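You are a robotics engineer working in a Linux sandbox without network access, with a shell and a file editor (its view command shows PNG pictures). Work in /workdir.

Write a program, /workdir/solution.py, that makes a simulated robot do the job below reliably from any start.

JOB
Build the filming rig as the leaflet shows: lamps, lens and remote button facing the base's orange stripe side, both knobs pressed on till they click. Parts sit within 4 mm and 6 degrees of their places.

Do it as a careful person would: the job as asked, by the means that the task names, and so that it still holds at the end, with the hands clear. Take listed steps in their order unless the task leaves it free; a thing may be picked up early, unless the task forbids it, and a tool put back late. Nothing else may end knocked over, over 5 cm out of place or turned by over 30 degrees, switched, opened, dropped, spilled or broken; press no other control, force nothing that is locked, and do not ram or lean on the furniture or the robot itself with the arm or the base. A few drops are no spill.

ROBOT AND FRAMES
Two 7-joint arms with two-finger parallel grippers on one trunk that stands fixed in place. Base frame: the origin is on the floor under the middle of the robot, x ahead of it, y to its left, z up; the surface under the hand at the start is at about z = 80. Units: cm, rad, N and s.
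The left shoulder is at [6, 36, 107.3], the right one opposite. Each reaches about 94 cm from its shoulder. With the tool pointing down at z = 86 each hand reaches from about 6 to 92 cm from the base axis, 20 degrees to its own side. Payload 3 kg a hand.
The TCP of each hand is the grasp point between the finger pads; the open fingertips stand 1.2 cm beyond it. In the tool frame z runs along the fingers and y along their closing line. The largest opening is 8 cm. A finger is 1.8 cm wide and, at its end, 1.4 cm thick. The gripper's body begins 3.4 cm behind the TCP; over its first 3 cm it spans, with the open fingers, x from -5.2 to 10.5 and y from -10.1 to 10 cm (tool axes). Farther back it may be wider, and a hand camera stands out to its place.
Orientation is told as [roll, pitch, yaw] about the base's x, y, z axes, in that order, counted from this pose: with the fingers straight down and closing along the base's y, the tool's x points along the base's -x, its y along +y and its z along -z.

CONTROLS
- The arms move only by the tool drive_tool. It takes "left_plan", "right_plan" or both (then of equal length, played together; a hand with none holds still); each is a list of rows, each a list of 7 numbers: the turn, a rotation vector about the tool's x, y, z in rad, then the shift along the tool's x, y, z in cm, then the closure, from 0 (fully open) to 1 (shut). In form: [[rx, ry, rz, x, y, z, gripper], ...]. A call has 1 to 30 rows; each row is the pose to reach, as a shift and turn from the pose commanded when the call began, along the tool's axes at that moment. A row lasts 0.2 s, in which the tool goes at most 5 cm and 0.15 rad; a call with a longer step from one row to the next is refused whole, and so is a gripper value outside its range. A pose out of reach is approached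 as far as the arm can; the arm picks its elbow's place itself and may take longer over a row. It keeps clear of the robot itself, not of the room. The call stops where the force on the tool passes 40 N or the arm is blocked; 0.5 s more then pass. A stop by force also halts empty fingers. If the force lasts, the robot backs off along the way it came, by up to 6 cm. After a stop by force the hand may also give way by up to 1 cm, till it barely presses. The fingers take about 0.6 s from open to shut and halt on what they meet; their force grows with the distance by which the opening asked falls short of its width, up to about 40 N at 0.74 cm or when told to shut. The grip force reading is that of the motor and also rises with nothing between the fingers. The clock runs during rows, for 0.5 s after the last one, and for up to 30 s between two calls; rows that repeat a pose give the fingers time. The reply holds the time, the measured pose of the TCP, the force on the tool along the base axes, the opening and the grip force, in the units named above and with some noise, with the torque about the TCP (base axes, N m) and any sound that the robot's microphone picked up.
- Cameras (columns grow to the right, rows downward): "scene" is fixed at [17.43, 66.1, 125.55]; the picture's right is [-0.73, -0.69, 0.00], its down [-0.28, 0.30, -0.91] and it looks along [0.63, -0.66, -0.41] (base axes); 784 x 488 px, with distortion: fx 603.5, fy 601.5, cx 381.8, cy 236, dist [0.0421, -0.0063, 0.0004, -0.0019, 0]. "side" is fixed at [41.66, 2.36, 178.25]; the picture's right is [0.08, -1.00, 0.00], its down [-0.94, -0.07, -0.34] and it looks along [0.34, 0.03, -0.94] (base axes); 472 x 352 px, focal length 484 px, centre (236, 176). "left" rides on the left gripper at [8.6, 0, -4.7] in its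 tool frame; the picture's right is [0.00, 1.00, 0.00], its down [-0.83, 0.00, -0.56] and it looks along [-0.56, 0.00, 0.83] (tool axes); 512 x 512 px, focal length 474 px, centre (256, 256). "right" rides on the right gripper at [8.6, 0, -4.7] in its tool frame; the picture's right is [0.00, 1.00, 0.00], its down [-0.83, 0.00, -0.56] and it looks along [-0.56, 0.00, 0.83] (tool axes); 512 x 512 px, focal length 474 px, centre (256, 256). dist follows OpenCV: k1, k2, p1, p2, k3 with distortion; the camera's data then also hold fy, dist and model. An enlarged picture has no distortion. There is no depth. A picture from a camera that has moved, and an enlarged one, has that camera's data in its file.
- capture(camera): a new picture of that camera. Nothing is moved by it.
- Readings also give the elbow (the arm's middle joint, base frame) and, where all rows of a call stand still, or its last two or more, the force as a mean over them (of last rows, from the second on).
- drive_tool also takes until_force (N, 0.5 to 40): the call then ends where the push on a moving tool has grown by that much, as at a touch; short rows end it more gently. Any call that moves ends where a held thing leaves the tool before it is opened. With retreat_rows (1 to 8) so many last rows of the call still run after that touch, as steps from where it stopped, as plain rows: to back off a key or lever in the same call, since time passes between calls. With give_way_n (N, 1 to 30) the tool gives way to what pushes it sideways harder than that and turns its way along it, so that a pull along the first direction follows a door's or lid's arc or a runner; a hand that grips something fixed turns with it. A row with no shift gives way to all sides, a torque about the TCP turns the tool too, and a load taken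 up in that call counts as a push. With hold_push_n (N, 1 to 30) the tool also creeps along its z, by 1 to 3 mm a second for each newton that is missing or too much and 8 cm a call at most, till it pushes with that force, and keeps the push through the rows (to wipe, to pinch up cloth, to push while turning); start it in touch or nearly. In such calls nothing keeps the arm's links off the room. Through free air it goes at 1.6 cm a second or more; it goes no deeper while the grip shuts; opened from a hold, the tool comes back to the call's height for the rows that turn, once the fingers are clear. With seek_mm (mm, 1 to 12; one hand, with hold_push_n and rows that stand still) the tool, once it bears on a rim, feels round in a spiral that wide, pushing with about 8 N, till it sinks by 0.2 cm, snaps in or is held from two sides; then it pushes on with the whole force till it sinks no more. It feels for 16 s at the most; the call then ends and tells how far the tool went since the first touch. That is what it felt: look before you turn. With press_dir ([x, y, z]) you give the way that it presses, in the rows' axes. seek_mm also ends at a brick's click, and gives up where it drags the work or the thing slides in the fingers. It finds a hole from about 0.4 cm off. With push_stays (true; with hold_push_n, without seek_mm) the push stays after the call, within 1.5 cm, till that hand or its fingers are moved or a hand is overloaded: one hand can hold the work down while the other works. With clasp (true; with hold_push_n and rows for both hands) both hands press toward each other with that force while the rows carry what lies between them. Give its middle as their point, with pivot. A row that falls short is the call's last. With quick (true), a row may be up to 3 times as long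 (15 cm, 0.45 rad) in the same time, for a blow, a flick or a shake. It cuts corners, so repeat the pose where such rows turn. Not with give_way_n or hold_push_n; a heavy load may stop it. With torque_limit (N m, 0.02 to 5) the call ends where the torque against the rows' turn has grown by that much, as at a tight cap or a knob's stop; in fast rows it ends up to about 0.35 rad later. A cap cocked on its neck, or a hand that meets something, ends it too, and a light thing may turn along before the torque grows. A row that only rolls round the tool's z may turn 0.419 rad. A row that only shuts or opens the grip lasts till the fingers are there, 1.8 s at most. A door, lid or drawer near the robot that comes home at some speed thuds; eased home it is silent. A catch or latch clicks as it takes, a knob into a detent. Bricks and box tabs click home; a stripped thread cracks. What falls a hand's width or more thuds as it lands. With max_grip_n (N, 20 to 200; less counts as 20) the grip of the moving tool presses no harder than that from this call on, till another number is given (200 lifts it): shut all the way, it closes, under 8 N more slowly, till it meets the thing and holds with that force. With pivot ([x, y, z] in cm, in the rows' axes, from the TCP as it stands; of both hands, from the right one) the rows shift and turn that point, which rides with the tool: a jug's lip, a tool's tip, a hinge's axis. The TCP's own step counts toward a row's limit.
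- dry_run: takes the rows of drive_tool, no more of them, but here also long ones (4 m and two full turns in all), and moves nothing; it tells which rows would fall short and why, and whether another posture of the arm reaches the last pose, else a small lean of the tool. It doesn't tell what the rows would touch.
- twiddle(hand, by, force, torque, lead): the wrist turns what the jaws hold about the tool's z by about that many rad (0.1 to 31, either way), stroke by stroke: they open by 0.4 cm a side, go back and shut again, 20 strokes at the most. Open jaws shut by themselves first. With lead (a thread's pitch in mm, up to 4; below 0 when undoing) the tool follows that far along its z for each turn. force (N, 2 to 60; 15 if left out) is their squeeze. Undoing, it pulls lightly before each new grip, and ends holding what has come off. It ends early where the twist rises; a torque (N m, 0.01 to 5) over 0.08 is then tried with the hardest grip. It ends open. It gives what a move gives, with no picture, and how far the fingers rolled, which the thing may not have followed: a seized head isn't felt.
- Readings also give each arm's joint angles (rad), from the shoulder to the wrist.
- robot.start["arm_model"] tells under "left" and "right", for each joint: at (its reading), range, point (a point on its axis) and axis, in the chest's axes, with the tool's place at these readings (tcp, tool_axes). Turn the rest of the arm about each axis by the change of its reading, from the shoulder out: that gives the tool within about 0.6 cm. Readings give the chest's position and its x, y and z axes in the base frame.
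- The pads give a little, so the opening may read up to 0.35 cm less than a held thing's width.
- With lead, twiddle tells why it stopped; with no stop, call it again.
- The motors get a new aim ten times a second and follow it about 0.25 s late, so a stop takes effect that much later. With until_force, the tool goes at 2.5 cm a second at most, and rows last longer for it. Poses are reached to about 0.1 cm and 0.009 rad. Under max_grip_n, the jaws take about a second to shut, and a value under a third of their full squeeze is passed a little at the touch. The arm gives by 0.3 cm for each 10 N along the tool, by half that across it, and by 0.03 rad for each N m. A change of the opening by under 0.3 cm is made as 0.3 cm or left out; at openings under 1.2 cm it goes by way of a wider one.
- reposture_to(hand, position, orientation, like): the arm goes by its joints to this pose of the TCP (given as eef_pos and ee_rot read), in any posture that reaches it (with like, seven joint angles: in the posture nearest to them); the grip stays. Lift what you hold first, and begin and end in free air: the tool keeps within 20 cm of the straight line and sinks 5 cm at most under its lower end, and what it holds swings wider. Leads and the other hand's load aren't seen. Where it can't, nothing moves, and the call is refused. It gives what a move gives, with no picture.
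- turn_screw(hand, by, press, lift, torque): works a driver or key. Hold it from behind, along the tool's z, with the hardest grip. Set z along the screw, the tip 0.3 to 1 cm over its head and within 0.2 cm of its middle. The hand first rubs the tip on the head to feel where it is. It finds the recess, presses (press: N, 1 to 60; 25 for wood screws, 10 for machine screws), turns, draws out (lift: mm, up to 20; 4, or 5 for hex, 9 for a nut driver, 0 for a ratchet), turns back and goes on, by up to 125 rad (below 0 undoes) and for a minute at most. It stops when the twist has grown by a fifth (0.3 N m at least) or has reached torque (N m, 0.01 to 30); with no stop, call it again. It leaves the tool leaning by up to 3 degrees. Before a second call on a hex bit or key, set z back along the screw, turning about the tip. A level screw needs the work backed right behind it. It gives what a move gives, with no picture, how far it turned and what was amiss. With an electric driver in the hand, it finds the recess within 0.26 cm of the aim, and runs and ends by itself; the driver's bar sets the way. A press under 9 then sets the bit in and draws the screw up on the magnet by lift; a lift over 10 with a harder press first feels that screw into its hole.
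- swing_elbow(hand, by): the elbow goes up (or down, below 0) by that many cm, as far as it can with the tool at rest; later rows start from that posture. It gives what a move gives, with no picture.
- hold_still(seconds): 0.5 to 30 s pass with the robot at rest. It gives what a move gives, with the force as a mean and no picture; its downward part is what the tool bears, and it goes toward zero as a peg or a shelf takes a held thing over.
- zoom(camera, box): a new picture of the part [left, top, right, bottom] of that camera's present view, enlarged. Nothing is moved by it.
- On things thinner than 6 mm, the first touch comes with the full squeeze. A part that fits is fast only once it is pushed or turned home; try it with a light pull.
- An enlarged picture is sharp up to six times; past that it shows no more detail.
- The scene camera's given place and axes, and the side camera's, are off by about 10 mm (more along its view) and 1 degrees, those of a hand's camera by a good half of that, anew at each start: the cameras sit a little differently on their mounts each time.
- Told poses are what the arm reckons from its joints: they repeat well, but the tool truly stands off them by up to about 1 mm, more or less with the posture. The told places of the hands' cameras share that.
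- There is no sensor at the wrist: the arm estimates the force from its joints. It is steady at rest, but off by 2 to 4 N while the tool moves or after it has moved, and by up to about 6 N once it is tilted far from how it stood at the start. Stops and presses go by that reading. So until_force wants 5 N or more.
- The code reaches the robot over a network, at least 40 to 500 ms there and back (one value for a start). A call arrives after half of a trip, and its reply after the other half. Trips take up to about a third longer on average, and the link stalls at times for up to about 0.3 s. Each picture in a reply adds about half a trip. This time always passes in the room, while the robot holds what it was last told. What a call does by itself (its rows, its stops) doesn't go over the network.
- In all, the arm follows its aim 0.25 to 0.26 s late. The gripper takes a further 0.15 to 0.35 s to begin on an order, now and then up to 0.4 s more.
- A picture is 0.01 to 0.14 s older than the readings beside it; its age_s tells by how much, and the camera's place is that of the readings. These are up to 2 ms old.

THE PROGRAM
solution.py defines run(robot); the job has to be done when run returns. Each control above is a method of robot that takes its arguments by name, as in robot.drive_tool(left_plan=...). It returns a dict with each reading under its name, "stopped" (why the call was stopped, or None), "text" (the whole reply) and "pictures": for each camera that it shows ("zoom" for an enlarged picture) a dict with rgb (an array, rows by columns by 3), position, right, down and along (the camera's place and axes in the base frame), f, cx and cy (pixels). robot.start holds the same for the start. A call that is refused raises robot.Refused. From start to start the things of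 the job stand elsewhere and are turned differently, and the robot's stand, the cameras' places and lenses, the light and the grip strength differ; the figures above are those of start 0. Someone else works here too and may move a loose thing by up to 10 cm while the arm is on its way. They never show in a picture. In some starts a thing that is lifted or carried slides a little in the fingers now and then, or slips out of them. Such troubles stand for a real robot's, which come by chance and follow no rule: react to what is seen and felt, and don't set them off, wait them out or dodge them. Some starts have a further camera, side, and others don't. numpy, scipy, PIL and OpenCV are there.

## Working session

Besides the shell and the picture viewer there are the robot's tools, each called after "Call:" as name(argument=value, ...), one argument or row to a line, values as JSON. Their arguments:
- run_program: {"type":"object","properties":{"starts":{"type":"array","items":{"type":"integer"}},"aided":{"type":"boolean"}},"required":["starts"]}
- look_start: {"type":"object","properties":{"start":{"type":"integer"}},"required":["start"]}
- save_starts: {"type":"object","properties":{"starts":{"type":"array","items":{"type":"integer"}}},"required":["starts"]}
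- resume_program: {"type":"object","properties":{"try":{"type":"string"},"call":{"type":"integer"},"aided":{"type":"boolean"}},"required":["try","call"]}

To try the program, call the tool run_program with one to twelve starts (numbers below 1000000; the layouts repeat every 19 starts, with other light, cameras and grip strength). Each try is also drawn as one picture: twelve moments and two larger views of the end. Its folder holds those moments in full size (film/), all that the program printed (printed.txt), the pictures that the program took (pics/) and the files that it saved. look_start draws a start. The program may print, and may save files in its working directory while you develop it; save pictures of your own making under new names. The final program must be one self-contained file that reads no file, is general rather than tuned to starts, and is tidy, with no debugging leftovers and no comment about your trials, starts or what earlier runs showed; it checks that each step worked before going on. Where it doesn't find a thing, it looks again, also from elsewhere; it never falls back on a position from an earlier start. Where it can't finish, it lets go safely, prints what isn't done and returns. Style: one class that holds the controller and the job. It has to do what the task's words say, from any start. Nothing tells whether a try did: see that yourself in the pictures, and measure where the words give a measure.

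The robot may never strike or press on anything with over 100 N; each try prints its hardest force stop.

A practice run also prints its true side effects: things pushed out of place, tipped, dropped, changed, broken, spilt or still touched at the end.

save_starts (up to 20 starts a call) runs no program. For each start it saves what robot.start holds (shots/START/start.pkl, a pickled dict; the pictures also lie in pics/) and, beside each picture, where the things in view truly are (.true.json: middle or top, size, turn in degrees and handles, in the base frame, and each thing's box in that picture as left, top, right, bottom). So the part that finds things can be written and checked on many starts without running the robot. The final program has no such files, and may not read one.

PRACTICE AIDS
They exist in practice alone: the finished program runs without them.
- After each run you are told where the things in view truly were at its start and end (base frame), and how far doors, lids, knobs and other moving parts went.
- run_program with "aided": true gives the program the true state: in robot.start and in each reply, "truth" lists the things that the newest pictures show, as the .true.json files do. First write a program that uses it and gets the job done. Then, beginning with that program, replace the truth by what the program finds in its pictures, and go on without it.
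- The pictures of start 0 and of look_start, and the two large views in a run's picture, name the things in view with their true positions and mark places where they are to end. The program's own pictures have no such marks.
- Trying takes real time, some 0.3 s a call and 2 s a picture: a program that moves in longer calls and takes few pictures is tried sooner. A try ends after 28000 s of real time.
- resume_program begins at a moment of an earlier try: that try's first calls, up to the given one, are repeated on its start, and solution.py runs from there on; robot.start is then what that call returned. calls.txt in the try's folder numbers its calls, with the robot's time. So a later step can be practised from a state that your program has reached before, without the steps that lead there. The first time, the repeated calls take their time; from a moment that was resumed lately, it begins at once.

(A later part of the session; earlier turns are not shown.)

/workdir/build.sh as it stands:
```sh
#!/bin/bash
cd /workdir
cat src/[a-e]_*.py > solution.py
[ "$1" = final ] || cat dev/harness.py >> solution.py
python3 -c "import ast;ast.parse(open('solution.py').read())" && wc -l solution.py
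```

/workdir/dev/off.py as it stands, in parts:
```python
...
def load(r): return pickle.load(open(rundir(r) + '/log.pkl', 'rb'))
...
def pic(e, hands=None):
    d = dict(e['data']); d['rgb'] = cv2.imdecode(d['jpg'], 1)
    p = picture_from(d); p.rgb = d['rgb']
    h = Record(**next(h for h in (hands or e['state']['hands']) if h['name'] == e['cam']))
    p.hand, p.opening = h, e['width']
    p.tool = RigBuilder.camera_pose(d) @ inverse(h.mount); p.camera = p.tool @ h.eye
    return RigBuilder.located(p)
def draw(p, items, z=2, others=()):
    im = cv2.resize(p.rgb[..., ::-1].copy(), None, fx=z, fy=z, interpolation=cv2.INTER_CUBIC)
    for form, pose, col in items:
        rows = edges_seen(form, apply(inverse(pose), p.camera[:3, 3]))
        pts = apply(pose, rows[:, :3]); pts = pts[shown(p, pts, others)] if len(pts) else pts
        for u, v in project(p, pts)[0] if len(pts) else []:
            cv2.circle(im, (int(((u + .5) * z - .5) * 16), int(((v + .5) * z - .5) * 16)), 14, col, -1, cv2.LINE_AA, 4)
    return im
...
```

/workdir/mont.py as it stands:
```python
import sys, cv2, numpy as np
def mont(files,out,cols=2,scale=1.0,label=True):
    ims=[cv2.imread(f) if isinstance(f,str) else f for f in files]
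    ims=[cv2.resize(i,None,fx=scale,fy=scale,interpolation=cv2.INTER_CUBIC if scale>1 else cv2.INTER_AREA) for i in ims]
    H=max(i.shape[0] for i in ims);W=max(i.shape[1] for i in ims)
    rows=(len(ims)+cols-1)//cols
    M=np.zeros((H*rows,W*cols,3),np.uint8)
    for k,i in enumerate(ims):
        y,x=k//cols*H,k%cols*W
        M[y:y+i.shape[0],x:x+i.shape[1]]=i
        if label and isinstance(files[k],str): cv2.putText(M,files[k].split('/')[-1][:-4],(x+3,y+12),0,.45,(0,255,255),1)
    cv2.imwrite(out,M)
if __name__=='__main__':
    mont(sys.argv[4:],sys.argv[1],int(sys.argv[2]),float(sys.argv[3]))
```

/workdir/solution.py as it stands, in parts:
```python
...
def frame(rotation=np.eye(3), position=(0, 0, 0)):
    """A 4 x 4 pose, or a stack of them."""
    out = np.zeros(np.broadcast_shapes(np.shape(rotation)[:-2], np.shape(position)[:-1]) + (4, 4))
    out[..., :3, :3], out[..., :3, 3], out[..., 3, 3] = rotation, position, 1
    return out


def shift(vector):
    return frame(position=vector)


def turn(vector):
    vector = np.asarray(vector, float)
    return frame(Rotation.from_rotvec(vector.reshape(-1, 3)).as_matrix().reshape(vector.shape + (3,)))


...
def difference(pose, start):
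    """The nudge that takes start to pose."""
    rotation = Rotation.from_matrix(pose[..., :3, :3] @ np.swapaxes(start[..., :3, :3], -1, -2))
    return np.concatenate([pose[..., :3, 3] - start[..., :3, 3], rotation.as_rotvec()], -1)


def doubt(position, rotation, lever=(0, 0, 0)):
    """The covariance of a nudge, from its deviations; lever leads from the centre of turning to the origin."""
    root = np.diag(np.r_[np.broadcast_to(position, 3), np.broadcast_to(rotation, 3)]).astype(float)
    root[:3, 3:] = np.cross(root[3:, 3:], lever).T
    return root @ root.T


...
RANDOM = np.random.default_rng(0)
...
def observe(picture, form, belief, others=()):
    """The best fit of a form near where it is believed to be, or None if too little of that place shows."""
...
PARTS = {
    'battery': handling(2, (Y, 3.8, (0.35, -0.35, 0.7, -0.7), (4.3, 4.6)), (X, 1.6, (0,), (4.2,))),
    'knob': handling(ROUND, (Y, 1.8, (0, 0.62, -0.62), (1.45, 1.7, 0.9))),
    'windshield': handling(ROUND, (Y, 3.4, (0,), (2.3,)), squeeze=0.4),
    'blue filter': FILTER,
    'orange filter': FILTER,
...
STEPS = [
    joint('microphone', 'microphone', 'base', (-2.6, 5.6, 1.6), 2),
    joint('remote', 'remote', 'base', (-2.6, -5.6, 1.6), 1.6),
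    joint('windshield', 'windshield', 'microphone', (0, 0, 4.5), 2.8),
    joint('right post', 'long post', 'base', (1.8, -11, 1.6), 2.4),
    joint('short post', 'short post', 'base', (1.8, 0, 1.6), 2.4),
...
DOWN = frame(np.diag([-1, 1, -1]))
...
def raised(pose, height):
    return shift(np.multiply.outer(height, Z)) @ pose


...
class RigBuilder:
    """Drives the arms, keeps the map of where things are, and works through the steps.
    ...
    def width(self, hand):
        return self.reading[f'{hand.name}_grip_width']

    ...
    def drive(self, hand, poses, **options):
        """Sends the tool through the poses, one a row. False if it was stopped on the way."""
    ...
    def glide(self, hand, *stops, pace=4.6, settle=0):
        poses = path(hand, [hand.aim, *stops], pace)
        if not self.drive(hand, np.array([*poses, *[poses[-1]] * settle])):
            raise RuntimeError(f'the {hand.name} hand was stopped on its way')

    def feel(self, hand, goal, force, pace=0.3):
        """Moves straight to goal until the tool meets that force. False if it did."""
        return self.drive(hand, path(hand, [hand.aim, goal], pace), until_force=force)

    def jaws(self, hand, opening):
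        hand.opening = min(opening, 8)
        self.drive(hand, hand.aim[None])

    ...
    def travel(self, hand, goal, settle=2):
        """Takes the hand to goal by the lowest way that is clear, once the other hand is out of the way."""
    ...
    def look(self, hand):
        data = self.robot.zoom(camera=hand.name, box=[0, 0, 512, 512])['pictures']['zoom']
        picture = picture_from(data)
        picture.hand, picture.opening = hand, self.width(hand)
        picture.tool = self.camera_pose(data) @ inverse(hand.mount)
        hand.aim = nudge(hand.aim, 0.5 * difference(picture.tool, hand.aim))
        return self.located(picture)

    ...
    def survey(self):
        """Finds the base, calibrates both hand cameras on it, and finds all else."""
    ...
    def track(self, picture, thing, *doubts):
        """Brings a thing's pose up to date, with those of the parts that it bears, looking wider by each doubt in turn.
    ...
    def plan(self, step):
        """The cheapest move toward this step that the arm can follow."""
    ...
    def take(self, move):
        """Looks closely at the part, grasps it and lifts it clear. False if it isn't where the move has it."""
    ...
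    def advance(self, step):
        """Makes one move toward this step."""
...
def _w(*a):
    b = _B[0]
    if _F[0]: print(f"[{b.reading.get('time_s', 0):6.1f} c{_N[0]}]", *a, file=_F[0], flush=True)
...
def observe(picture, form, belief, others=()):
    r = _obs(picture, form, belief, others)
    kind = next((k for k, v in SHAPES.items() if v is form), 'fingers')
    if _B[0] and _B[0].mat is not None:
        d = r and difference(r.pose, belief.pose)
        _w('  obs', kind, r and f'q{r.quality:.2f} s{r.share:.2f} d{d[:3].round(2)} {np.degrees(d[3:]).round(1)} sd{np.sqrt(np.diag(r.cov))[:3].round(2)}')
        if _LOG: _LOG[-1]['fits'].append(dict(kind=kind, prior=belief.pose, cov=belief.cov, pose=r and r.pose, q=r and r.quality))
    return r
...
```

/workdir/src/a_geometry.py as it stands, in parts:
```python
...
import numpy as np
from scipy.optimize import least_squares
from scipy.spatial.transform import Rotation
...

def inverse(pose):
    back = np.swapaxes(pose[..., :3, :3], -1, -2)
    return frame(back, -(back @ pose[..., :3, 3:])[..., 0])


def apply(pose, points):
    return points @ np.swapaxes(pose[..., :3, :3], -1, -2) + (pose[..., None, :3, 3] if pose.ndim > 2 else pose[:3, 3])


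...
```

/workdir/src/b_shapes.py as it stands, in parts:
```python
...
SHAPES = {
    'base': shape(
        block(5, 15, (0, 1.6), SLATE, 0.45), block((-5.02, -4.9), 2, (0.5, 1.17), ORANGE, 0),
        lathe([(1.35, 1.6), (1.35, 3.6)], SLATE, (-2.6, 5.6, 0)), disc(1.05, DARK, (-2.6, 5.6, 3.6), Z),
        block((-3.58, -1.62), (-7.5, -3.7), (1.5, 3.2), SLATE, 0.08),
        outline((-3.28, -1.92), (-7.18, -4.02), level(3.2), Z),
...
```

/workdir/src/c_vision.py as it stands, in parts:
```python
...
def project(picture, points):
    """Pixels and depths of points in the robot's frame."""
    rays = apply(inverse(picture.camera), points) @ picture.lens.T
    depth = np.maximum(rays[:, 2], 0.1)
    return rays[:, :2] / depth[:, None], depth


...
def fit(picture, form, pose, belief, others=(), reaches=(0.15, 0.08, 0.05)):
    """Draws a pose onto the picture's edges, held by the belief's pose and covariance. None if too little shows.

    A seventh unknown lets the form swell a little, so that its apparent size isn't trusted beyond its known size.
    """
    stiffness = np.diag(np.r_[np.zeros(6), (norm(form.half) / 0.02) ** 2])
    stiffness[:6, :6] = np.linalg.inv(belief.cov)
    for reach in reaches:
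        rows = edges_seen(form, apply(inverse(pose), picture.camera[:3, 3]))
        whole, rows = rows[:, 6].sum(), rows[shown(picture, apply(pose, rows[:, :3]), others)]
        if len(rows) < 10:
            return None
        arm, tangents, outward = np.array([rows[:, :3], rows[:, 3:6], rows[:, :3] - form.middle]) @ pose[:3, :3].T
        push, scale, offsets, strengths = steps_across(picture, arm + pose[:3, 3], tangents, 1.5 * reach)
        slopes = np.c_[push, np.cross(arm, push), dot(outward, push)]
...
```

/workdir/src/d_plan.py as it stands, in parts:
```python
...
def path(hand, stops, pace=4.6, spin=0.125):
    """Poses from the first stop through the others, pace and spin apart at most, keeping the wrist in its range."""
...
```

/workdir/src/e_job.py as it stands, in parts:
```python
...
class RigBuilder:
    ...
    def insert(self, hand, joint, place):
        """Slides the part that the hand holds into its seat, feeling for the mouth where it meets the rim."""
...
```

```bash
cd /workdir; python3 - <<'EOF'
import re
s=open('src/a_geometry.py').read()
a=s.index("def inverse(pose):"); b=s.index("def apply(")
s=s[:a]+s[b:]
s=s.replace("from scipy.optimize import least_squares","from numpy.linalg import inv as inverse\nfrom scipy.optimize import least_squares")
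open('src/a_geometry.py','w').write(s)
for f in ('c_vision','e_job'):
    s=open(f'src/{f}.py').read().replace('np.linalg.inv(','inverse(')
    open(f'src/{f}.py','w').write(s)
EOF
cat > /tmp/x.py <<'EOF'
import sys; sys.path.insert(0,'/workdir/dev')
from off import *
ims=[]
for r in ['010_start3','010_start13','010_start14','010_start18']:
    L=load(r)
    idx=[i for i,e in enumerate(L['log']) if any(f['kind']=='windshield' for f in e['fits'])][:2]
    for k,i in enumerate(idx):
        e=L['log'][i]; p=pic(e,L['end']['hands']); f=[f for f in e['fits'] if f['kind']=='windshield'][0]
        pose=f['pose'] if k==0 else f['prior']
        z=4; im=draw(p,[(SHAPES['windshield'],pose,(255,0,255))],z)
        c=project(p,apply(pose,np.array([[0,0,2. if k==0 else 1.]])))[0][0]
        x0=int(c[0]-100)*z; y0=min(int(c[1]-100),312)*z
        ims.append(im[y0:y0+200*z,x0:x0+200*z])
mont(ims,'v/a.png',4,.6)
EOF
python3 /tmp/x.py
```

```text
(no output)
```

View /workdir/v/a.png

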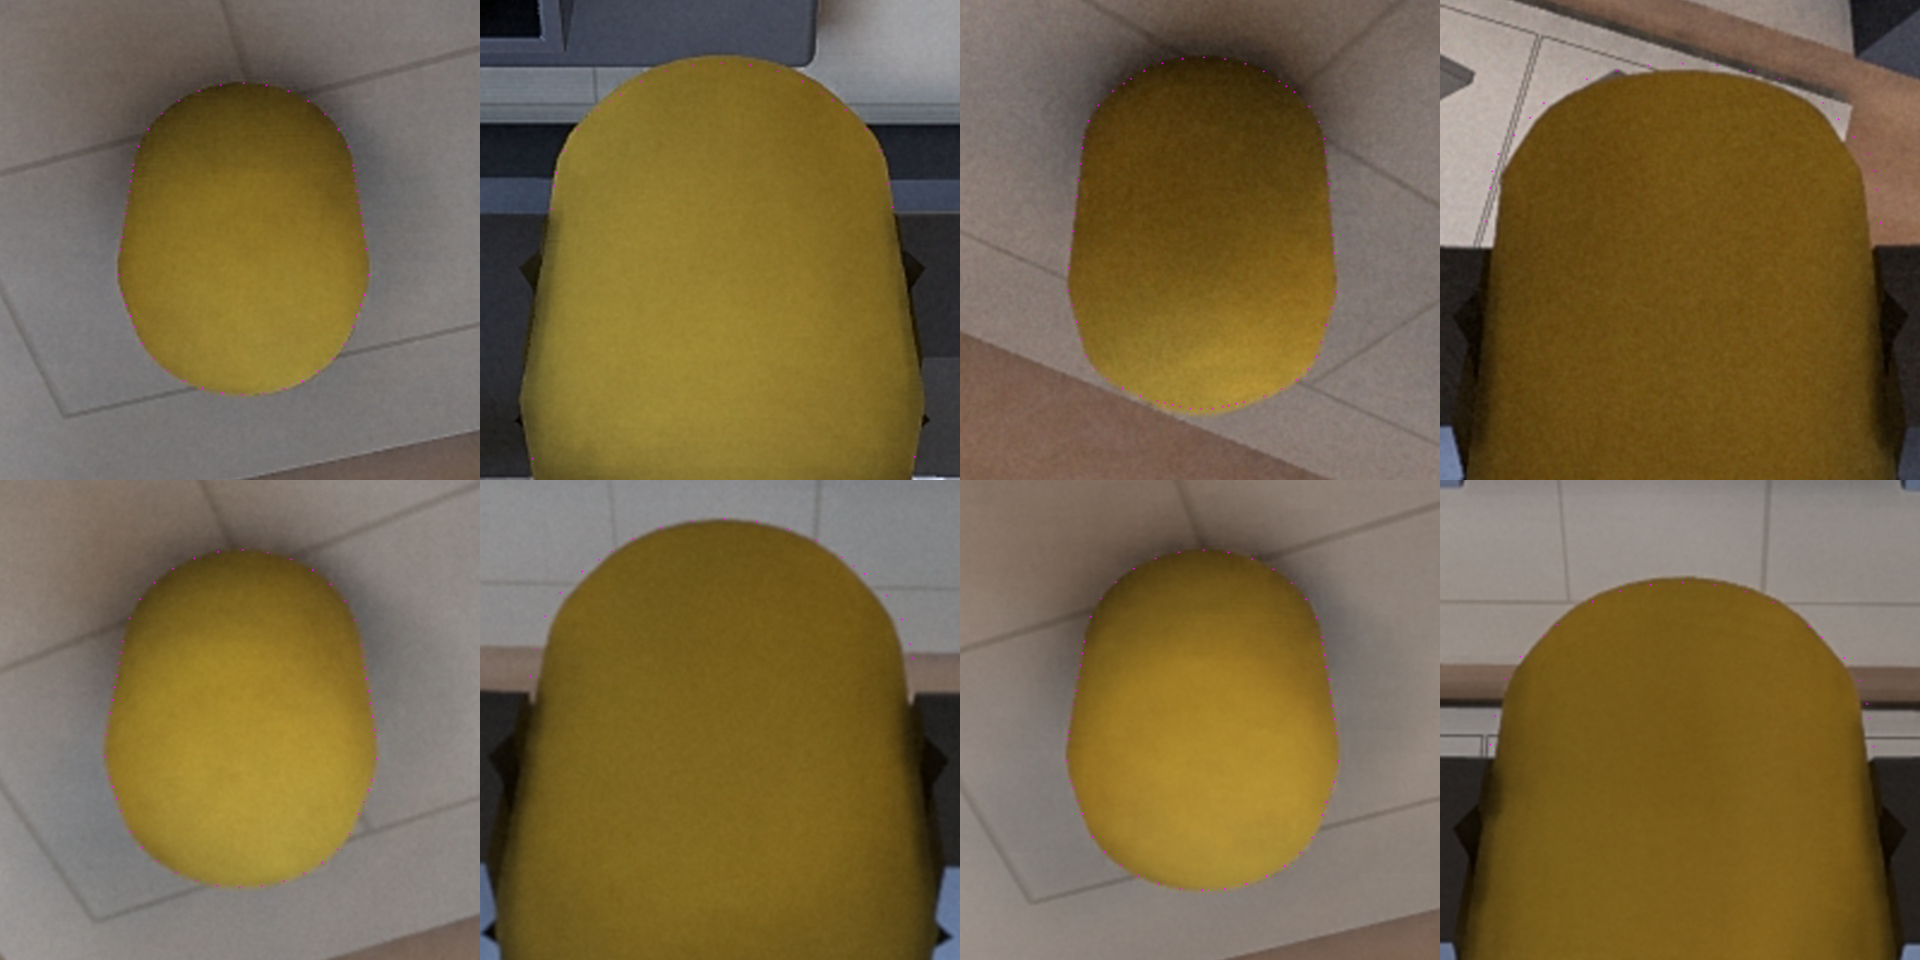

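```bash
cd /workdir; cat > dev/exp_wind.py <<'EOF'

def _run(robot):
    b = RigBuilder(robot)
    b.survey()
    b.advance(STEPS[0])
    PARTS['windshield'].squeeze = 0.25
    hand = b.hands[1]; w = next(t for t in b.things if t.kind == 'windshield'); mic = b.rig['microphone']
    def spot(): return mic.pose @ STEPS[2].seat
    m = b.plan(STEPS[2]); hand = m.hand
    b.take(m)
    b.travel(hand, raised(spot(), 5) @ inverse(hand.grip))
    R = hand.aim[:3, :3]
    b.feel(hand, raised(spot(), -0.4) @ inverse(hand.grip), 8)
    b.jaws(hand, 7); hand.load = None
    stats = {}
    for i in range(42):
        squeeze = (0.12, 0.25, 0.4, 0.6, 0.12, 0.25, 0.4)[i % 7]; height = (2.3, 3.0)[i // 7 % 2]
        def tool(z, yaw=0): return frame(turn(Z * yaw)[:3, :3] @ R, spot()[:3, 3] + z * Z)
        yaw = RANDOM.uniform(-.3, .3)
        hand.opening = 4.7
        b.glide(hand, tool(height + 1, yaw), tool(height, yaw), settle=1)
        b.jaws(hand, 3.4 - squeeze); w0 = b.width(hand); f0 = b.reading[hand.name + '_gripper_force']
        b.glide(hand, tool(height + 2, yaw), pace=1.3); w1 = b.width(hand)
        held = observe(b.look(hand), w.form, Record(pose=raised(spot(), 2), cov=doubt(.15, .03)))
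        b.feel(hand, tool(height - 0.4, yaw), 8); w2 = b.width(hand); z2 = b.tool(hand)[2, 3] - spot()[2, 3] - height
        b.jaws(hand, 4.6)
        b.glide(hand, tool(height + 2, yaw), pace=1.3)
        seen = observe(b.look(hand), w.form, Record(pose=spot(), cov=doubt(.15, .03)))
        ok = bool(seen and seen.quality > 0.5 and abs(seen.pose[2, 3] - spot()[2, 3]) < .5)
        _w('TRIAL', squeeze, height, 'w', w0, w1, w2, 'f', f0, 'z', round(z2, 2), 'held q', held and round(held.quality, 2), 'OK' if ok else 'CLING')
        stats.setdefault((squeeze, height), []).append(int(not ok))
        if not ok:
            b.feel(hand, tool(height, yaw), 8)
            b.jaws(hand, 8); F = b.reading[hand.name + '_contact_force']
            b.glide(hand, tool(height + 2, yaw), pace=1.3)
            seen = observe(b.look(hand), w.form, Record(pose=spot(), cov=doubt(.15, .03)))
            _w('WIDE', F, seen and seen.quality)
            if not seen or seen.quality < .5: break
    print(stats)
EOF
./build.sh; cat dev/exp_wind.py >> solution.py
```

```text
1466 solution.py
```

Call:
run_program(
  starts=[3,13,14,18],
)

```text
start 3: the program ran to its end; ended at 279 s after 144 calls; force stops 0; side effects: wind cap is still touched; picture: runs/011_start3/film.png
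truly, at the start (base frame, cm): rig base middle [67.3, 5.0, 82.5], turned -90.0 degrees; long post middle [57.3, 25.5, 86.4], turned -90.0 degrees; long post middle [69.3, 25.5, 86.4], turned -90.0 degrees; short post middle [63.3, 25.5, 84.4], turned -90.0 degrees; lamp head middle [58.0, 34.0, 84.0], turned -90.0 degrees; battery pack middle [56.8, -25.0, 83.1], turned -90.0 degrees; orange filter middle [72.0, -16.5, 84.8], turned -90.0 degrees; lamp head middle [68.0, 34.0, 84.0], turned -90.0 degrees; battery pack middle [56.8, -31.0, 83.1], turned -90.0 degrees; blue filter middle [65.5, -16.5, 84.8], turned -90.0 degrees; camera cradle middle [76.8, 36.0, 82.2], turned -90.0 degrees; pocket camera middle [64.9, -28.0, 82.8], turned -90.0 degrees; stick microphone middle [75.3, 25.5, 84.5], turned -90.0 degrees; microphone windshield middle [73.8, -28.0, 82.6], turned -90.0 degrees; shutter remote middle [58.8, -16.5, 83.5], turned -90.0 degrees; lamp knob middle [57.3, 41.0, 81.2], turned -90.0 degrees
truly, at the end (base frame, cm): rig base middle [67.3, 5.0, 82.5], turned -90.0 degrees; long post middle [57.3, 25.5, 86.4], turned -90.0 degrees; long post middle [69.3, 25.5, 86.4], turned -90.0 degrees; short post middle [63.3, 25.5, 84.4], turned -90.0 degrees; lamp head middle [58.0, 34.0, 84.0], turned -90.0 degrees; battery pack middle [56.8, -25.0, 83.1], turned -90.0 degrees; orange filter middle [72.0, -16.5, 84.8], turned -90.0 degrees; lamp head middle [68.0, 34.0, 84.0], turned -90.0 degrees; battery pack middle [56.8, -31.0, 83.1], turned -90.0 degrees; blue filter middle [65.5, -16.5, 84.8], turned -90.0 degrees; camera cradle middle [76.8, 36.0, 82.2], turned -90.0 degrees; pocket camera middle [64.9, -28.0, 82.8], turned -90.0 degrees; stick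 microphone middle [64.7, 10.6, 85.7], turned -137.0 degrees; microphone windshield middle [64.8, 10.6, 90.8], turned -72.0 degrees; shutter remote middle [58.8, -16.5, 83.5], turned -90.0 degrees; lamp knob middle [57.3, 41.0, 81.2], turned -90.0 degrees
FAILED olution.py", line 1460, in run
    try: _run(robot)
         ~~~~^^^^^^^
  File "solution.py", line 1489, in _run
    b.glide(hand, tool(height + 2, yaw), pace=1.3); w1 = b.width(hand)
    ~~~~~~~^^^^^^^^^^^^^^^^^^^^^^^^^^^^^^^^^^^^^^^
  File "solution.py", line 824, in glide
    raise RuntimeError(f'the {hand.name} hand was stopped on its way')
RuntimeError: the right hand was stopped on its way

time 279.0 done 1

start 13: the program ran to its end; ended at 118 s after 51 calls; force stops 0; side effects: none; picture: runs/011_start13/film.png
truly, at the start (base frame, cm): rig base middle [77.3, 5.0, 82.5], turned -90.0 degrees; long post middle [67.3, 25.5, 86.4], turned -90.0 degrees; long post middle [79.3, 25.5, 86.4], turned -90.0 degrees; short post middle [73.3, 25.5, 84.4], turned -90.0 degrees; lamp head middle [68.0, 34.0, 84.0], turned -90.0 degrees; battery pack middle [66.8, -25.0, 83.1], turned -90.0 degrees; orange filter middle [82.0, -16.5, 84.8], turned -90.0 degrees; lamp head middle [78.0, 34.0, 84.0], turned -90.0 degrees; battery pack middle [66.8, -31.0, 83.1], turned -90.0 degrees; blue filter middle [75.5, -16.5, 84.8], turned -90.0 degrees; camera cradle middle [86.8, 36.0, 82.2], turned -90.0 degrees; pocket camera middle [74.9, -28.0, 82.8], turned -90.0 degrees; stick microphone middle [85.3, 25.5, 84.5], turned -90.0 degrees; microphone windshield middle [83.8, -28.0, 82.6], turned -90.0 degrees; shutter remote middle [68.8, -16.5, 83.5], turned -90.0 degrees; lamp knob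 middle [67.3, 41.0, 81.2], turned -90.0 degrees
truly, at the end (base frame, cm): rig base middle [77.3, 5.0, 82.5], turned -90.0 degrees; long post middle [67.3, 25.5, 86.4], turned -90.0 degrees; long post middle [79.3, 25.5, 86.4], turned -90.0 degrees; short post middle [73.3, 25.5, 84.4], turned -90.0 degrees; lamp head middle [68.0, 34.0, 84.0], turned -90.0 degrees; battery pack middle [66.8, -25.0, 83.1], turned -90.0 degrees; orange filter middle [82.0, -16.5, 84.8], turned -90.0 degrees; lamp head middle [78.0, 34.0, 84.0], turned -90.0 degrees; battery pack middle [66.8, -31.0, 83.1], turned -90.0 degrees; blue filter middle [75.5, -16.5, 84.8], turned -90.0 degrees; camera cradle middle [86.8, 36.0, 82.2], turned -90.0 degrees; pocket camera middle [74.9, -28.0, 82.8], turned -90.0 degrees; stick microphone middle [74.7, 10.6, 85.7], turned -148.0 degrees; microphone windshield middle [83.9, -28.1, 82.6], turned -95.0 degrees; shutter remote middle [68.8, -16.5, 83.5], turned -90.0 degrees; lamp knob middle [67.3, 41.0, 81.2], turned -90.0 degrees
FAILED   File "solution.py", line 1460, in run
    try: _run(robot)
         ~~~~^^^^^^^
  File "solution.py", line 1476, in _run
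    b.take(m)
    ~~~~~~^^^
  File "solution.py", line 1420, in g
    try: r = f(self, *a, **k)
             ~^^^^^^^^^^^^^^^
  File "solution.py", line 1212, in take
    raise RuntimeError(f'the fingers missed the {part.kind}')
RuntimeError: the fingers missed the windshield

time 118.5 done 1

start 14: the program ran to its end; ended at 573 s after 390 calls; force stops 0; side effects: none; picture: runs/011_start14/film.png
truly, at the start (base frame, cm): rig base middle [72.3, 0.0, 82.5], turned -90.0 degrees; long post middle [62.3, 20.5, 86.4], turned -90.0 degrees; long post middle [74.3, 20.5, 86.4], turned -90.0 degrees; short post middle [68.3, 20.5, 84.4], turned -90.0 degrees; lamp head middle [63.0, 29.0, 84.0], turned -90.0 degrees; battery pack middle [61.8, -30.0, 83.1], turned -90.0 degrees; orange filter middle [77.0, -21.5, 84.8], turned -90.0 degrees; lamp head middle [73.0, 29.0, 84.0], turned -90.0 degrees; battery pack middle [50.6, -28.4, 82.6], turned -73.0 degrees; blue filter middle [70.5, -21.5, 84.8], turned -90.0 degrees; camera cradle middle [81.8, 31.0, 82.2], turned -90.0 degrees; pocket camera middle [69.9, -33.0, 82.8], turned -90.0 degrees; stick microphone middle [80.3, 20.5, 84.5], turned -90.0 degrees; microphone windshield middle [78.8, -33.0, 82.6], turned -90.0 degrees; shutter remote middle [63.8, -21.5, 83.5], turned -90.0 degrees; lamp knob middle [62.3, 36.0, 81.2], turned -90.0 degrees
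truly, at the end (base frame, cm): rig base middle [72.3, 0.0, 82.5], turned -90.0 degrees; long post middle [62.3, 20.5, 86.4], turned -90.0 degrees; long post middle [74.3, 20.5, 86.4], turned -90.0 degrees; short post middle [68.3, 20.5, 84.4], turned -90.0 degrees; lamp head middle [63.0, 29.0, 84.0], turned -90.0 degrees; battery pack middle [61.8, -30.0, 83.1], turned -90.0 degrees; orange filter middle [77.0, -21.5, 84.8], turned -90.0 degrees; lamp head middle [73.0, 29.0, 84.0], turned -90.0 degrees; battery pack middle [50.6, -28.4, 82.6], turned -73.0 degrees; blue filter middle [70.5, -21.5, 84.8], turned -90.0 degrees; camera cradle middle [81.8, 31.0, 82.2], turned -90.0 degrees; pocket camera middle [69.9, -33.0, 82.8], turned -90.0 degrees; stick microphone middle [69.7, 5.6, 85.7], turned -142.0 degrees; microphone windshield middle [69.7, 5.5, 88.7], turned 123.0 degrees; shutter remote middle [63.8, -21.5, 83.5], turned -90.0 degrees; lamp knob middle [62.3, 36.0, 81.2], turned -90.0 degrees
{(0.12, 2.3): [0, 0, 0, 0, 0, 0], (0.25, 2.3): [0, 0, 0, 0, 0, 0], (0.4, 2.3): [0, 0, 0, 0, 0, 0], (0.6, 2.3): [0, 0, 0], (0.12, 3.0): [0, 0, 0, 0, 0, 0], (0.25, 3.0): [0, 0, 0, 0, 0, 0], (0.4, 3.0): [0, 0, 0, 0, 0, 0], (0.6, 3.0): [0, 0, 0]}
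time 573.1 done 1

start 18: the program ran to its end; ended at 138 s after 51 calls; force stops 0; side effects: none; picture: runs/011_start18/film.png
truly, at the start (base frame, cm): rig base middle [67.3, 0.0, 82.5], turned -90.0 degrees; long post middle [57.3, 20.5, 86.4], turned -90.0 degrees; long post middle [69.3, 20.5, 86.4], turned -90.0 degrees; short post middle [63.3, 20.5, 84.4], turned -90.0 degrees; lamp head middle [58.0, 29.0, 84.0], turned -90.0 degrees; battery pack middle [56.8, -30.0, 83.1], turned -90.0 degrees; orange filter middle [72.0, -21.5, 84.8], turned -90.0 degrees; lamp head middle [68.0, 29.0, 84.0], turned -90.0 degrees; battery pack middle [40.5, -21.5, 82.6], turned 16.0 degrees; blue filter middle [65.5, -21.5, 84.8], turned -90.0 degrees; camera cradle middle [76.8, 31.0, 82.2], turned -90.0 degrees; pocket camera middle [64.9, -33.0, 82.8], turned -90.0 degrees; stick microphone middle [75.3, 20.5, 84.5], turned -90.0 degrees; microphone windshield middle [73.8, -33.0, 82.6], turned -90.0 degrees; shutter remote middle [58.8, -21.5, 83.5], turned -90.0 degrees; lamp knob middle [48.6, 36.9, 80.9], turned 82.0 degrees
truly, at the end (base frame, cm): rig base middle [67.3, 0.0, 82.5], turned -90.0 degrees; long post middle [57.3, 20.5, 86.4], turned -90.0 degrees; long post middle [69.3, 20.5, 86.4], turned -90.0 degrees; short post middle [63.3, 20.5, 84.4], turned -90.0 degrees; lamp head middle [58.0, 29.0, 84.0], turned -90.0 degrees; battery pack middle [56.8, -30.0, 83.1], turned -90.0 degrees; orange filter middle [72.0, -21.5, 84.8], turned -90.0 degrees; lamp head middle [68.0, 29.0, 84.0], turned -90.0 degrees; battery pack middle [40.5, -21.5, 82.6], turned 16.0 degrees; blue filter middle [65.5, -21.5, 84.8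], turned -90.0 degrees; camera cradle middle [76.8, 31.0, 82.2], turned -90.0 degrees; pocket camera middle [64.9, -33.0, 82.8], turned -90.0 degrees; stick microphone middle [64.7, 5.6, 85.7], turned -87.0 degrees; microphone windshield middle [73.7, -33.0, 82.6], turned -91.0 degrees; shutter remote middle [58.8, -21.5, 83.5], turned -90.0 degrees; lamp knob middle [48.6, 36.9, 80.9], turned 82.0 degrees
FAILED   File "solution.py", line 1460, in run
    try: _run(robot)
         ~~~~^^^^^^^
  File "solution.py", line 1476, in _run
    b.take(m)
    ~~~~~~^^^
  File "solution.py", line 1420, in g
    try: r = f(self, *a, **k)
             ~^^^^^^^^^^^^^^^
  File "solution.py", line 1212, in take
    raise RuntimeError(f'the fingers missed the {part.kind}')
RuntimeError: the fingers missed the windshield

time 137.5 done 1
```

```bash
cd /workdir; grep -E "TRIAL|WIDE" runs/011_start14/trace.txt | cut -c15-; grep -E "TRIAL|WIDE" runs/011_start3/trace.txt | cut -c15-; grep -B8 "Traceback" runs/011_start3/trace.txt | cut -c1-220;  grep -B8 "Traceback" runs/011_start13/trace.txt | cut -c1-220; grep -B8 "Traceback" runs/011_start18/trace.txt | cut -c1-220
```

```text
RIAL 0.12 2.3 w 3.37 3.37 3.37 f 6.3 z -0.01 held q 0.92 OK
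RIAL 0.25 2.3 w 3.26 3.26 3.26 f 6.0 z -0.03 held q 0.96 OK
RIAL 0.4 2.3 w 3.29 3.29 3.29 f 14.9 z -0.0 held q 0.91 OK
RIAL 0.6 2.3 w 3.29 3.29 3.29 f 23.5 z 0.04 held q 0.92 OK
RIAL 0.12 2.3 w 3.37 3.37 3.37 f 3.3 z -0.03 held q 0.97 OK
TRIAL 0.25 2.3 w 3.29 3.29 3.22 f 4.2 z -0.25 held q 0.92 OK
TRIAL 0.4 2.3 w 3.37 3.37 3.37 f 17.7 z -0.05 held q 0.94 OK
TRIAL 0.12 3.0 w 3.37 3.37 3.33 f 2.8 z -0.23 held q 0.91 OK
TRIAL 0.25 3.0 w 3.29 3.29 3.26 f 4.0 z -0.1 held q 0.9 OK
TRIAL 0.4 3.0 w 3.29 3.29 3.29 f 14.4 z 0.02 held q 0.89 OK
TRIAL 0.6 3.0 w 3.33 3.33 3.33 f 23.2 z -0.0 held q 0.86 OK
TRIAL 0.12 3.0 w 3.4 3.4 3.4 f 4.6 z -0.15 held q 0.91 OK
TRIAL 0.25 3.0 w 3.37 3.37 3.37 f 10.1 z -0.01 held q 0.93 OK
TRIAL 0.4 3.0 w 3.26 3.26 3.26 f 11.4 z -0.05 held q 0.83 OK
TRIAL 0.12 2.3 w 3.37 3.37 3.37 f 2.8 z -0.05 held q 0.91 OK
TRIAL 0.25 2.3 w 3.33 3.33 3.26 f 5.3 z -0.19 held q 0.9 OK
TRIAL 0.4 2.3 w 3.29 3.29 3.29 f 15.5 z -0.0 held q 0.93 OK
TRIAL 0.6 2.3 w 3.26 3.26 3.26 f 18.2 z 0.08 held q 0.95 OK
TRIAL 0.12 2.3 w 3.33 3.33 3.26 f 2.3 z -0.42 held q 0.93 OK
TRIAL 0.25 2.3 w 3.29 3.29 3.29 f 9.4 z 0.01 held q 0.94 OK
TRIAL 0.4 2.3 w 3.37 3.37 3.33 f 14.7 z -0.0 held q 0.95 OK
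TRIAL 0.12 3.0 w 3.33 3.33 3.33 f 1.6 z -0.15 held q 0.94 OK
TRIAL 0.25 3.0 w 3.26 3.26 3.26 f 4.5 z -0.13 held q 0.87 OK
TRIAL 0.4 3.0 w 3.37 3.37 3.37 f 17.4 z -0.02 held q 0.94 OK
TRIAL 0.6 3.0 w 3.33 3.33 3.33 f 23.6 z -0.02 held q 0.91 OK
TRIAL 0.12 3.0 w 3.33 3.33 3.33 f 2.6 z -0.17 held q 0.96 OK
TRIAL 0.25 3.0 w 3.33 3.33 3.29 f 5.5 z -0.11 held q 0.86 OK
TRIAL 0.4 3.0 w 3.33 3.33 3.33 f 14.3 z 0.02 held q 0.87 OK
TRIAL 0.12 2.3 w 3.29 3.29 3.26 f 2.1 z -0.44 held q 0.96 OK
TRIAL 0.25 2.3 w 3.29 3.29 3.22 f 4.4 z -0.34 held q 0.91 OK
TRIAL 0.4 2.3 w 3.29 3.29 3.29 f 14.9 z -0.01 held q 0.91 OK
TRIAL 0.6 2.3 w 3.33 3.33 3.33 f 26.7 z 0.02 held q 0.94 OK
TRIAL 0.12 2.3 w 3.37 3.37 3.37 f 5.8 z -0.03 held q 0.94 OK
TRIAL 0.25 2.3 w 3.33 3.33 3.33 f 8.8 z -0.02 held q 0.96 OK
TRIAL 0.4 2.3 w 3.33 3.33 3.33 f 16.6 z 0.02 held q 0.96 OK
TRIAL 0.12 3.0 w 3.4 3.4 3.37 f 4.7 z -0.14 held q 0.88 OK
TRIAL 0.25 3.0 w 3.37 3.37 3.33 f 8.7 z -0.09 held q 0.91 OK
TRIAL 0.4 3.0 w 3.29 3.29 3.29 f 14.5 z -0.05 held q 0.89 OK
TRIAL 0.6 3.0 w 3.26 3.26 3.22 f 18.5 z -0.05 held q 0.84 OK
TRIAL 0.12 3.0 w 3.4 3.4 3.37 f 6.2 z -0.12 held q 0.92 OK
TRIAL 0.25 3.0 w 3.37 3.37 3.37 f 9.1 z -0.11 held q 0.93 OK
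TRIAL 0.4 3.0 w 3.29 3.29 3.29 f 14.6 z -0.06 held q 0.89 OK
RIAL 0.12 2.3 w 3.32 3.32 3.27 f 1.9 z -0.44 held q 0.94 OK
RIAL 0.25 2.3 w 3.38 3.38 3.38 f 8.3 z -0.01 held q 0.96 OK
RIAL 0.4 2.3 w 3.27 3.27 3.27 f 11.5 z 0.01 held q 0.93 OK
RIAL 0.6 2.3 w 3.32 3.32 3.32 f 22.6 z -0.01 held q 0.94 OK
RIAL 0.12 2.3 w 3.4 3.4 3.4 f 4.5 z -0.1 held q 0.88 OK
TRIAL 0.25 2.3 w 3.38 3.38 3.38 f 7.3 z -0.03 held q 0.91 OK
TRIAL 0.4 2.3 w 3.32 3.32 3.32 f 13.3 z -0.02 held q 0.87 OK
TRIAL 0.12 3.0 w 3.29 3.29 3.29 f 2.1 z -0.17 held q 0.88 OK
TRIAL 0.25 3.0 w 3.35 3.35 3.35 f 5.4 z -0.09 held q 0.87 OK
TRIAL 0.4 3.0 w 3.35 3.35 3.35 f 15.8 z -0.06 held q 0.84 OK
TRIAL 0.6 3.0 w 3.32 3.32 3.32 f 22.3 z -0.07 held q 0.92 OK
[ 268.8 c139] drive r 1  [64.75, 10.6, 89.53] F [-0.7, -1.5, -0.5] w 4.62 
[ 270.8 c140] drive r 2  [64.73, 10.61, 91.61] F [-0.5, -1.3, -1.3] w 4.62 
[ 272.1 c141] picture 38
[ 272.1 c141]   obs windshield q0.93 s1.00 d[ 0.1   0.02 -0.02] [-0.1 -0.2  0. ] sd[0.06 0.02 0.06]
[ 272.1 c141] TRIAL 0.6 3.0 w 3.32 3.32 3.32 f 22.3 z -0.07 held q 0.92 OK
[ 272.1 c142] drive r 3  [64.82, 10.53, 89.55] F [-2.3, -1.1, -0.3] w 4.62 
[ 274.4 c143] drive r 1  [64.81, 10.53, 89.53] F [-2.3, -1.2, -0.3] w 3.29 
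[ 277.4 c144] drive r 2  [64.8, 10.56, 91.61] F [-0.7, -1.4, -1.1] w 3.29 stopped in row 2 (right hand): the held thing left the tool; the comma
[ 279.0 c144] Traceback (most recent call last):
[ 110.6 c46] picture 16
[ 110.6 c46]   obs windshield q0.89 s1.00 d[0.1  0.04 0.05] [ 0.   0.1 -0. ] sd[0.06 0.05 0.06]
[ 110.6 c47] drive r 2  [83.36, -28.42, 85.4] F [-0.3, 2.9, 1.6] w 4.72 
[ 112.2 c48] drive r 6 {'until_force': 10} [83.9, -28.05, 82.93] F [-0.2, 2.5, -0.3] w 4.72 
[ 114.0 c49] drive r 1  [84.0, -28.11, 83.14] F [0.9, 1.3, 2.2] w 2.84 stopped in row 1 (right hand): the held thing left the tool; the comma
[ 115.9 c50] drive r 1  [83.99, -28.11, 83.13] F [-0.3, 1.4, 1.8] w 4.64 
[ 116.7 c51] drive r 6  [82.45, -29.15, 89.9] F [-1.1, 1.1, 0.1] w 4.64 
[ 118.5 c51] EXC in take RuntimeError('the fingers missed the windshield')
[ 118.5 c51] Traceback (most recent call last):
[ 127.7 c46] picture 16
[ 127.7 c46]   obs windshield q0.99 s1.00 d[ 0.08 -0.01  0.04] [0.  0.3 0. ] sd[0.04 0.04 0.07]
[ 127.7 c47] drive r 2  [73.79, -32.97, 85.3] F [0.8, -1.0, -0.4] w 4.71 
[ 130.2 c48] drive r 6 {'until_force': 10} [73.82, -32.92, 82.8] F [0.2, -0.1, -0.4] w 4.71 
[ 132.4 c49] drive r 1  [73.82, -32.93, 82.79] F [0.3, 0.2, -0.4] w 2.82 stopped in row 1 (right hand): the held thing left the tool; the comma
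[ 134.2 c50] drive r 1  [73.82, -32.93, 82.79] F [0.3, 0.0, -0.4] w 4.6 
[ 135.4 c51] drive r 6  [73.82, -32.91, 89.79] F [0.8, -0.3, -0.8] w 4.6 
[ 137.5 c51] EXC in take RuntimeError('the fingers missed the windshield')
[ 137.5 c51] Traceback (most recent call last):
```

```bash
cd /workdir; cat > dev/exp_wind.py <<'EOF'

def _run(robot):
    b = RigBuilder(robot)
    b.survey()
    w = next(t for t in b.things if t.kind == 'windshield'); hand = b.hands[1]
    stats = {}
    def tool(z, yaw=0): return frame(turn(Z * yaw)[:3, :3] @ DOWN[:3, :3], w.pose[:3, 3] + z * Z)
    hand.opening = 4.7
    b.travel(hand, tool(9))
    def go(pose, **k): b.drive(hand, np.array([*path(hand, [hand.aim, pose], 1.3), pose]), **k); return b.reading['stopped']
    for i in range(48):
        squeeze = (0.25, 0.4, 0.7, 3.4)[i % 4]; height = (2.3, 3.0, 3.6)[i // 4 % 3]
        yaw = RANDOM.uniform(-.5, .5)
        hand.opening = 4.7
        go(tool(7, yaw))
        seen = b.track(b.look(hand), w, doubt((.3, .3, .05), (.01, .01, .01)))
        if not seen: _w('GONE'); break
        w.pose = shift([*w.pose[:2, 3], b.floor])
        go(tool(height, yaw))
        b.jaws(hand, 3.4 - squeeze); w0 = b.width(hand); f0 = b.reading[hand.name + '_gripper_force']; s0 = b.reading['stopped']
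        if s0: _w('STOP', b.reading['text'][:900])
        s1 = go(tool(height + 2, yaw)); w1 = b.width(hand); f1 = b.reading[hand.name + '_gripper_force']
        held = observe(b.look(hand), w.form, Record(pose=raised(w.pose, 2), cov=doubt(.15, .03)))
        b.feel(hand, tool(height - 0.4, yaw), 8); w2 = b.width(hand); z2 = b.tool(hand)[2, 3] - w.pose[2, 3] - height
        b.jaws(hand, 4.6)
        go(tool(height + 2, yaw))
        seen = observe(b.look(hand), w.form, Record(pose=w.pose, cov=doubt(.3, .03)))
        ok = bool(seen and seen.quality > 0.5 and abs(seen.pose[2, 3] - w.pose[2, 3]) < .5)
        _w('TRIAL', squeeze, height, 'w', w0, w1, w2, 'f', f0, f1, 'z', round(z2, 2), 'held q', held and round(held.quality, 2), 'OK' if ok else 'CLING', bool(s0), bool(s1))
        stats.setdefault((squeeze, height), []).append(int(not ok))
        if not ok:
            b.feel(hand, tool(height, yaw), 8)
            b.jaws(hand, 8); F = b.reading[hand.name + '_contact_force']
            go(tool(height + 2, yaw))
            seen = observe(b.look(hand), w.form, Record(pose=w.pose, cov=doubt((1.5, 1.5, .1), .03)))
            _w('WIDE', F, seen and (seen.quality, difference(seen.pose, w.pose)))
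            if not seen or seen.quality < .5: break
            w.pose = shift([*seen.pose[:2, 3], b.floor]); go(tool(7, yaw))
    print(stats)
EOF
./build.sh; cat dev/exp_wind.py >> solution.py
```

```text
1466 solution.py
```

Call:
run_program(
  starts=[3,18],
)

```text
start 3: the program ran to its end; ended at 342 s after 196 calls; force stops 0; side effects: wind cap is still touched; picture: runs/012_start3/film.png
truly, at the start (base frame, cm): rig base middle [67.3, 5.0, 82.5], turned -90.0 degrees; long post middle [57.3, 25.5, 86.4], turned -90.0 degrees; long post middle [69.3, 25.5, 86.4], turned -90.0 degrees; short post middle [63.3, 25.5, 84.4], turned -90.0 degrees; lamp head middle [58.0, 34.0, 84.0], turned -90.0 degrees; battery pack middle [56.8, -25.0, 83.1], turned -90.0 degrees; orange filter middle [72.0, -16.5, 84.8], turned -90.0 degrees; lamp head middle [68.0, 34.0, 84.0], turned -90.0 degrees; battery pack middle [56.8, -31.0, 83.1], turned -90.0 degrees; blue filter middle [65.5, -16.5, 84.8], turned -90.0 degrees; camera cradle middle [76.8, 36.0, 82.2], turned -90.0 degrees; pocket camera middle [64.9, -28.0, 82.8], turned -90.0 degrees; stick microphone middle [75.3, 25.5, 84.5], turned -90.0 degrees; microphone windshield middle [73.8, -28.0, 82.6], turned -90.0 degrees; shutter remote middle [58.8, -16.5, 83.5], turned -90.0 degrees; lamp knob middle [57.3, 41.0, 81.2], turned -90.0 degrees
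truly, at the end (base frame, cm): rig base middle [67.3, 5.0, 82.5], turned -90.0 degrees; long post middle [57.3, 25.5, 86.4], turned -90.0 degrees; long post middle [69.3, 25.5, 86.4], turned -90.0 degrees; short post middle [63.3, 25.5, 84.4], turned -90.0 degrees; lamp head middle [58.0, 34.0, 84.0], turned -90.0 degrees; battery pack middle [56.8, -25.0, 83.1], turned -90.0 degrees; orange filter middle [72.1, -16.5, 84.8], turned -90.0 degrees; lamp head middle [68.0, 34.0, 84.0], turned -90.0 degrees; battery pack middle [56.8, -31.0, 83.1], turned -90.0 degrees; blue filter middle [65.5, -16.5, 84.8], turned -90.0 degrees; camera cradle middle [76.8, 36.0, 82.2], turned -90.0 degrees; pocket camera middle [64.9, -28.0, 82.8], turned -90.0 degrees; stick microphone middle [75.3, 25.5, 84.5], turned -90.0 degrees; microphone windshield middle [75.2, -26.5, 84.7], turned -96.0 degrees; shutter remote middle [58.8, -16.5, 83.5], turned -90.0 degrees; lamp knob middle [57.3, 41.0, 81.2], turned -90.0 degrees
{(0.25, 2.3): [0, 0], (0.4, 2.3): [0, 1], (0.7, 2.3): [0, 0], (3.4, 2.3): [0, 1], (0.25, 3.0): [0], (0.4, 3.0): [0], (0.7, 3.0): [0], (3.4, 3.0): [0], (0.25, 3.6): [0], (0.4, 3.6): [0], (0.7, 3.6): [0], (3.4, 3.6): [0]}
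time 341.4 done 0

start 18: the program ran to its end; ended at 129 s after 51 calls; force stops 0; side effects: wind cap is still touched; picture: runs/012_start18/film.png
truly, at the start (base frame, cm): rig base middle [67.3, 0.0, 82.5], turned -90.0 degrees; long post middle [57.3, 20.5, 86.4], turned -90.0 degrees; long post middle [69.3, 20.5, 86.4], turned -90.0 degrees; short post middle [63.3, 20.5, 84.4], turned -90.0 degrees; lamp head middle [58.0, 29.0, 84.0], turned -90.0 degrees; battery pack middle [56.8, -30.0, 83.1], turned -90.0 degrees; orange filter middle [72.0, -21.5, 84.8], turned -90.0 degrees; lamp head middle [68.0, 29.0, 84.0], turned -90.0 degrees; battery pack middle [40.5, -21.5, 82.6], turned 16.0 degrees; blue filter middle [65.5, -21.5, 84.8], turned -90.0 degrees; camera cradle middle [76.8, 31.0, 82.2], turned -90.0 degrees; pocket camera middle [64.9, -33.0, 82.8], turned -90.0 degrees; stick microphone middle [75.3, 20.5, 84.5], turned -90.0 degrees; microphone windshield middle [73.8, -33.0, 82.6], turned -90.0 degrees; shutter remote middle [58.8, -21.5, 83.5], turned -90.0 degrees; lamp knob middle [48.6, 36.9, 80.9], turned 82.0 degrees
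truly, at the end (base frame, cm): rig base middle [67.3, 0.0, 82.5], turned -90.0 degrees; long post middle [57.3, 20.5, 86.4], turned -90.0 degrees; long post middle [69.3, 20.5, 86.4], turned -90.0 degrees; short post middle [63.3, 20.5, 84.4], turned -90.0 degrees; lamp head middle [58.0, 29.0, 84.0], turned -90.0 degrees; battery pack middle [56.8, -30.0, 83.1], turned -90.0 degrees; orange filter middle [72.1, -21.4, 84.8], turned -90.0 degrees; lamp head middle [68.0, 29.0, 84.0], turned -90.0 degrees; battery pack middle [40.5, -21.5, 82.6], turned 16.0 degrees; blue filter middle [65.5, -21.5, 84.8], turned -90.0 degrees; camera cradle middle [76.8, 31.0, 82.2], turned -90.0 degrees; pocket camera middle [64.9, -33.0, 82.8], turned -90.0 degrees; stick microphone middle [75.3, 20.5, 84.5], turned -90.0 degrees; microphone windshield middle [72.8, -35.2, 84.6], turned -93.0 degrees; shutter remote middle [58.8, -21.5, 83.5], turned -90.0 degrees; lamp knob middle [48.6, 36.9, 80.9], turned 82.0 degrees
{(0.25, 2.3): [0], (0.4, 2.3): [1]}
time 127.9 done 0
```

```bash
cd /workdir; for s in 3 18; do grep -E "TRIAL|WIDE|GONE" runs/012_start$s/trace.txt | sed 's/.*\] TRIAL//' | sort -s -k1,2; done; grep -A12 -m1 STOP runs/012_start18/trace.txt
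```

```text
 0.25 2.3 w 3.24 3.24 3.24 f 4.6 5.4 z -0.01 held q 0.85 OK True False
 0.25 2.3 w 3.27 3.27 3.27 f 5.5 5.5 z -0.07 held q 0.82 OK False False
 0.25 3.0 w 2.81 3.21 3.21 f 25.0 3.2 z -0.15 held q 0.78 OK True False
 0.25 3.6 w 3.21 3.21 3.21 f 2.2 2.5 z -0.25 held q 0.78 OK False False
 0.4 2.3 w 3.16 3.16 3.16 f 7.7 7.7 z -0.01 held q 0.87 OK False False
 0.4 2.3 w 3.21 3.19 3.19 f 8.5 8.1 z -0.01 held q 0.76 CLING False False
 0.4 3.0 w 3.19 3.19 3.19 f 6.4 6.4 z -0.1 held q 0.69 OK False False
 0.4 3.6 w 3.19 3.19 3.19 f 7.0 7.7 z -0.1 held q 0.64 OK False False
 0.7 2.3 w 3.08 3.05 3.05 f 15.0 14.5 z 0.01 held q 0.55 OK False False
 0.7 2.3 w 3.05 3.05 3.02 f 13.6 13.8 z 0.03 held q 0.53 OK False False
 0.7 3.0 w 3.05 3.05 3.05 f 13.4 13.6 z 0.05 held q 0.54 OK False False
 0.7 3.6 w 3.05 3.05 3.05 f 13.7 13.1 z 0.01 held q 0.51 OK False False
 3.4 2.3 w 2.78 2.78 2.78 f 37.3 36.9 z -0.01 held q 0.39 OK False False
 3.4 2.3 w 2.81 2.81 2.81 f 34.5 34.7 z 0.04 held q 0.46 CLING False False
 3.4 3.0 w 2.73 2.73 2.73 f 38.6 37.7 z 0.01 held q 0.39 OK False False
 3.4 3.6 w 2.62 2.62 2.62 f 37.0 37.1 z 0.05 held q 0.35 OK False False
[ 302.6 c171] WIDE [-0.6, -1.3, -0.8] (np.float64(0.9325700820924493), array([ 0.199, -0.617,  0.022, -0.001,  0.004,  0.   ]))
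[ 341.4 c196] WIDE [-0.3, -0.9, -1.9] (np.float64(0.2815510539365745), array([ 2.774,  1.545,  0.016, -0.011,  0.005, -0.   ]))
 0.25 2.3 w 3.15 3.23 3.23 f 0.9 5.4 z 0.01 held q 0.81 OK True False
 0.4 2.3 w 3.28 3.26 3.21 f 12.7 12.7 z 0.0 held q 0.97 CLING False False
[ 127.9 c51] WIDE [0.6, 0.4, -0.1] (np.float64(0.39816193918665943), array([ 1.129, -3.319,  0.011, -0.002,  0.001, -0.   ]))
[  96.0 c31] STOP time_s: 96.0
left_eef_pos: [39.99, 44.92, 113.94]
left_ee_rot: [0.002, -0.002, 0.005]
left_contact_force: [0.0, -0.4, 0.8]
left_mean force: [0.05, -0.34, 0.84]
left_torque: [0.03, -0.07, -0.1]
left_grip_width: 8.01
left_gripper_force: 0.0
left_joint angles: [-0.37, -0.665, 0.093, 2.513, 0.058, 1.288, -0.307]
left_elbow: [-5.88, 30.61, 137.2]
right_eef_pos: [73.81, -33.08, 82.76]
right_ee_rot: [0.003, -0.004, 0.136]
right_contact_force: [1.1, -0.1, 0.4]
```

```bash
cd /workdir; sed -i 's/squeeze = (0.25, 0.4, 0.7, 3.4)\[i % 4\]; height = (2.3, 3.0, 3.6)\[i \/\/ 4 % 3\]/squeeze = (0.4, 0.55)[i % 2]; height = (3.6, 3.3, 3.0)[i \/\/ 16]/' dev/exp_wind.py; grep -n "squeeze = " dev/exp_wind.py; ./build.sh; cat dev/exp_wind.py >> solution.py
```

```text
12:        squeeze = (0.4, 0.55)[i % 2]; height = (3.6, 3.3, 3.0)[i // 16]
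1466 solution.py
```

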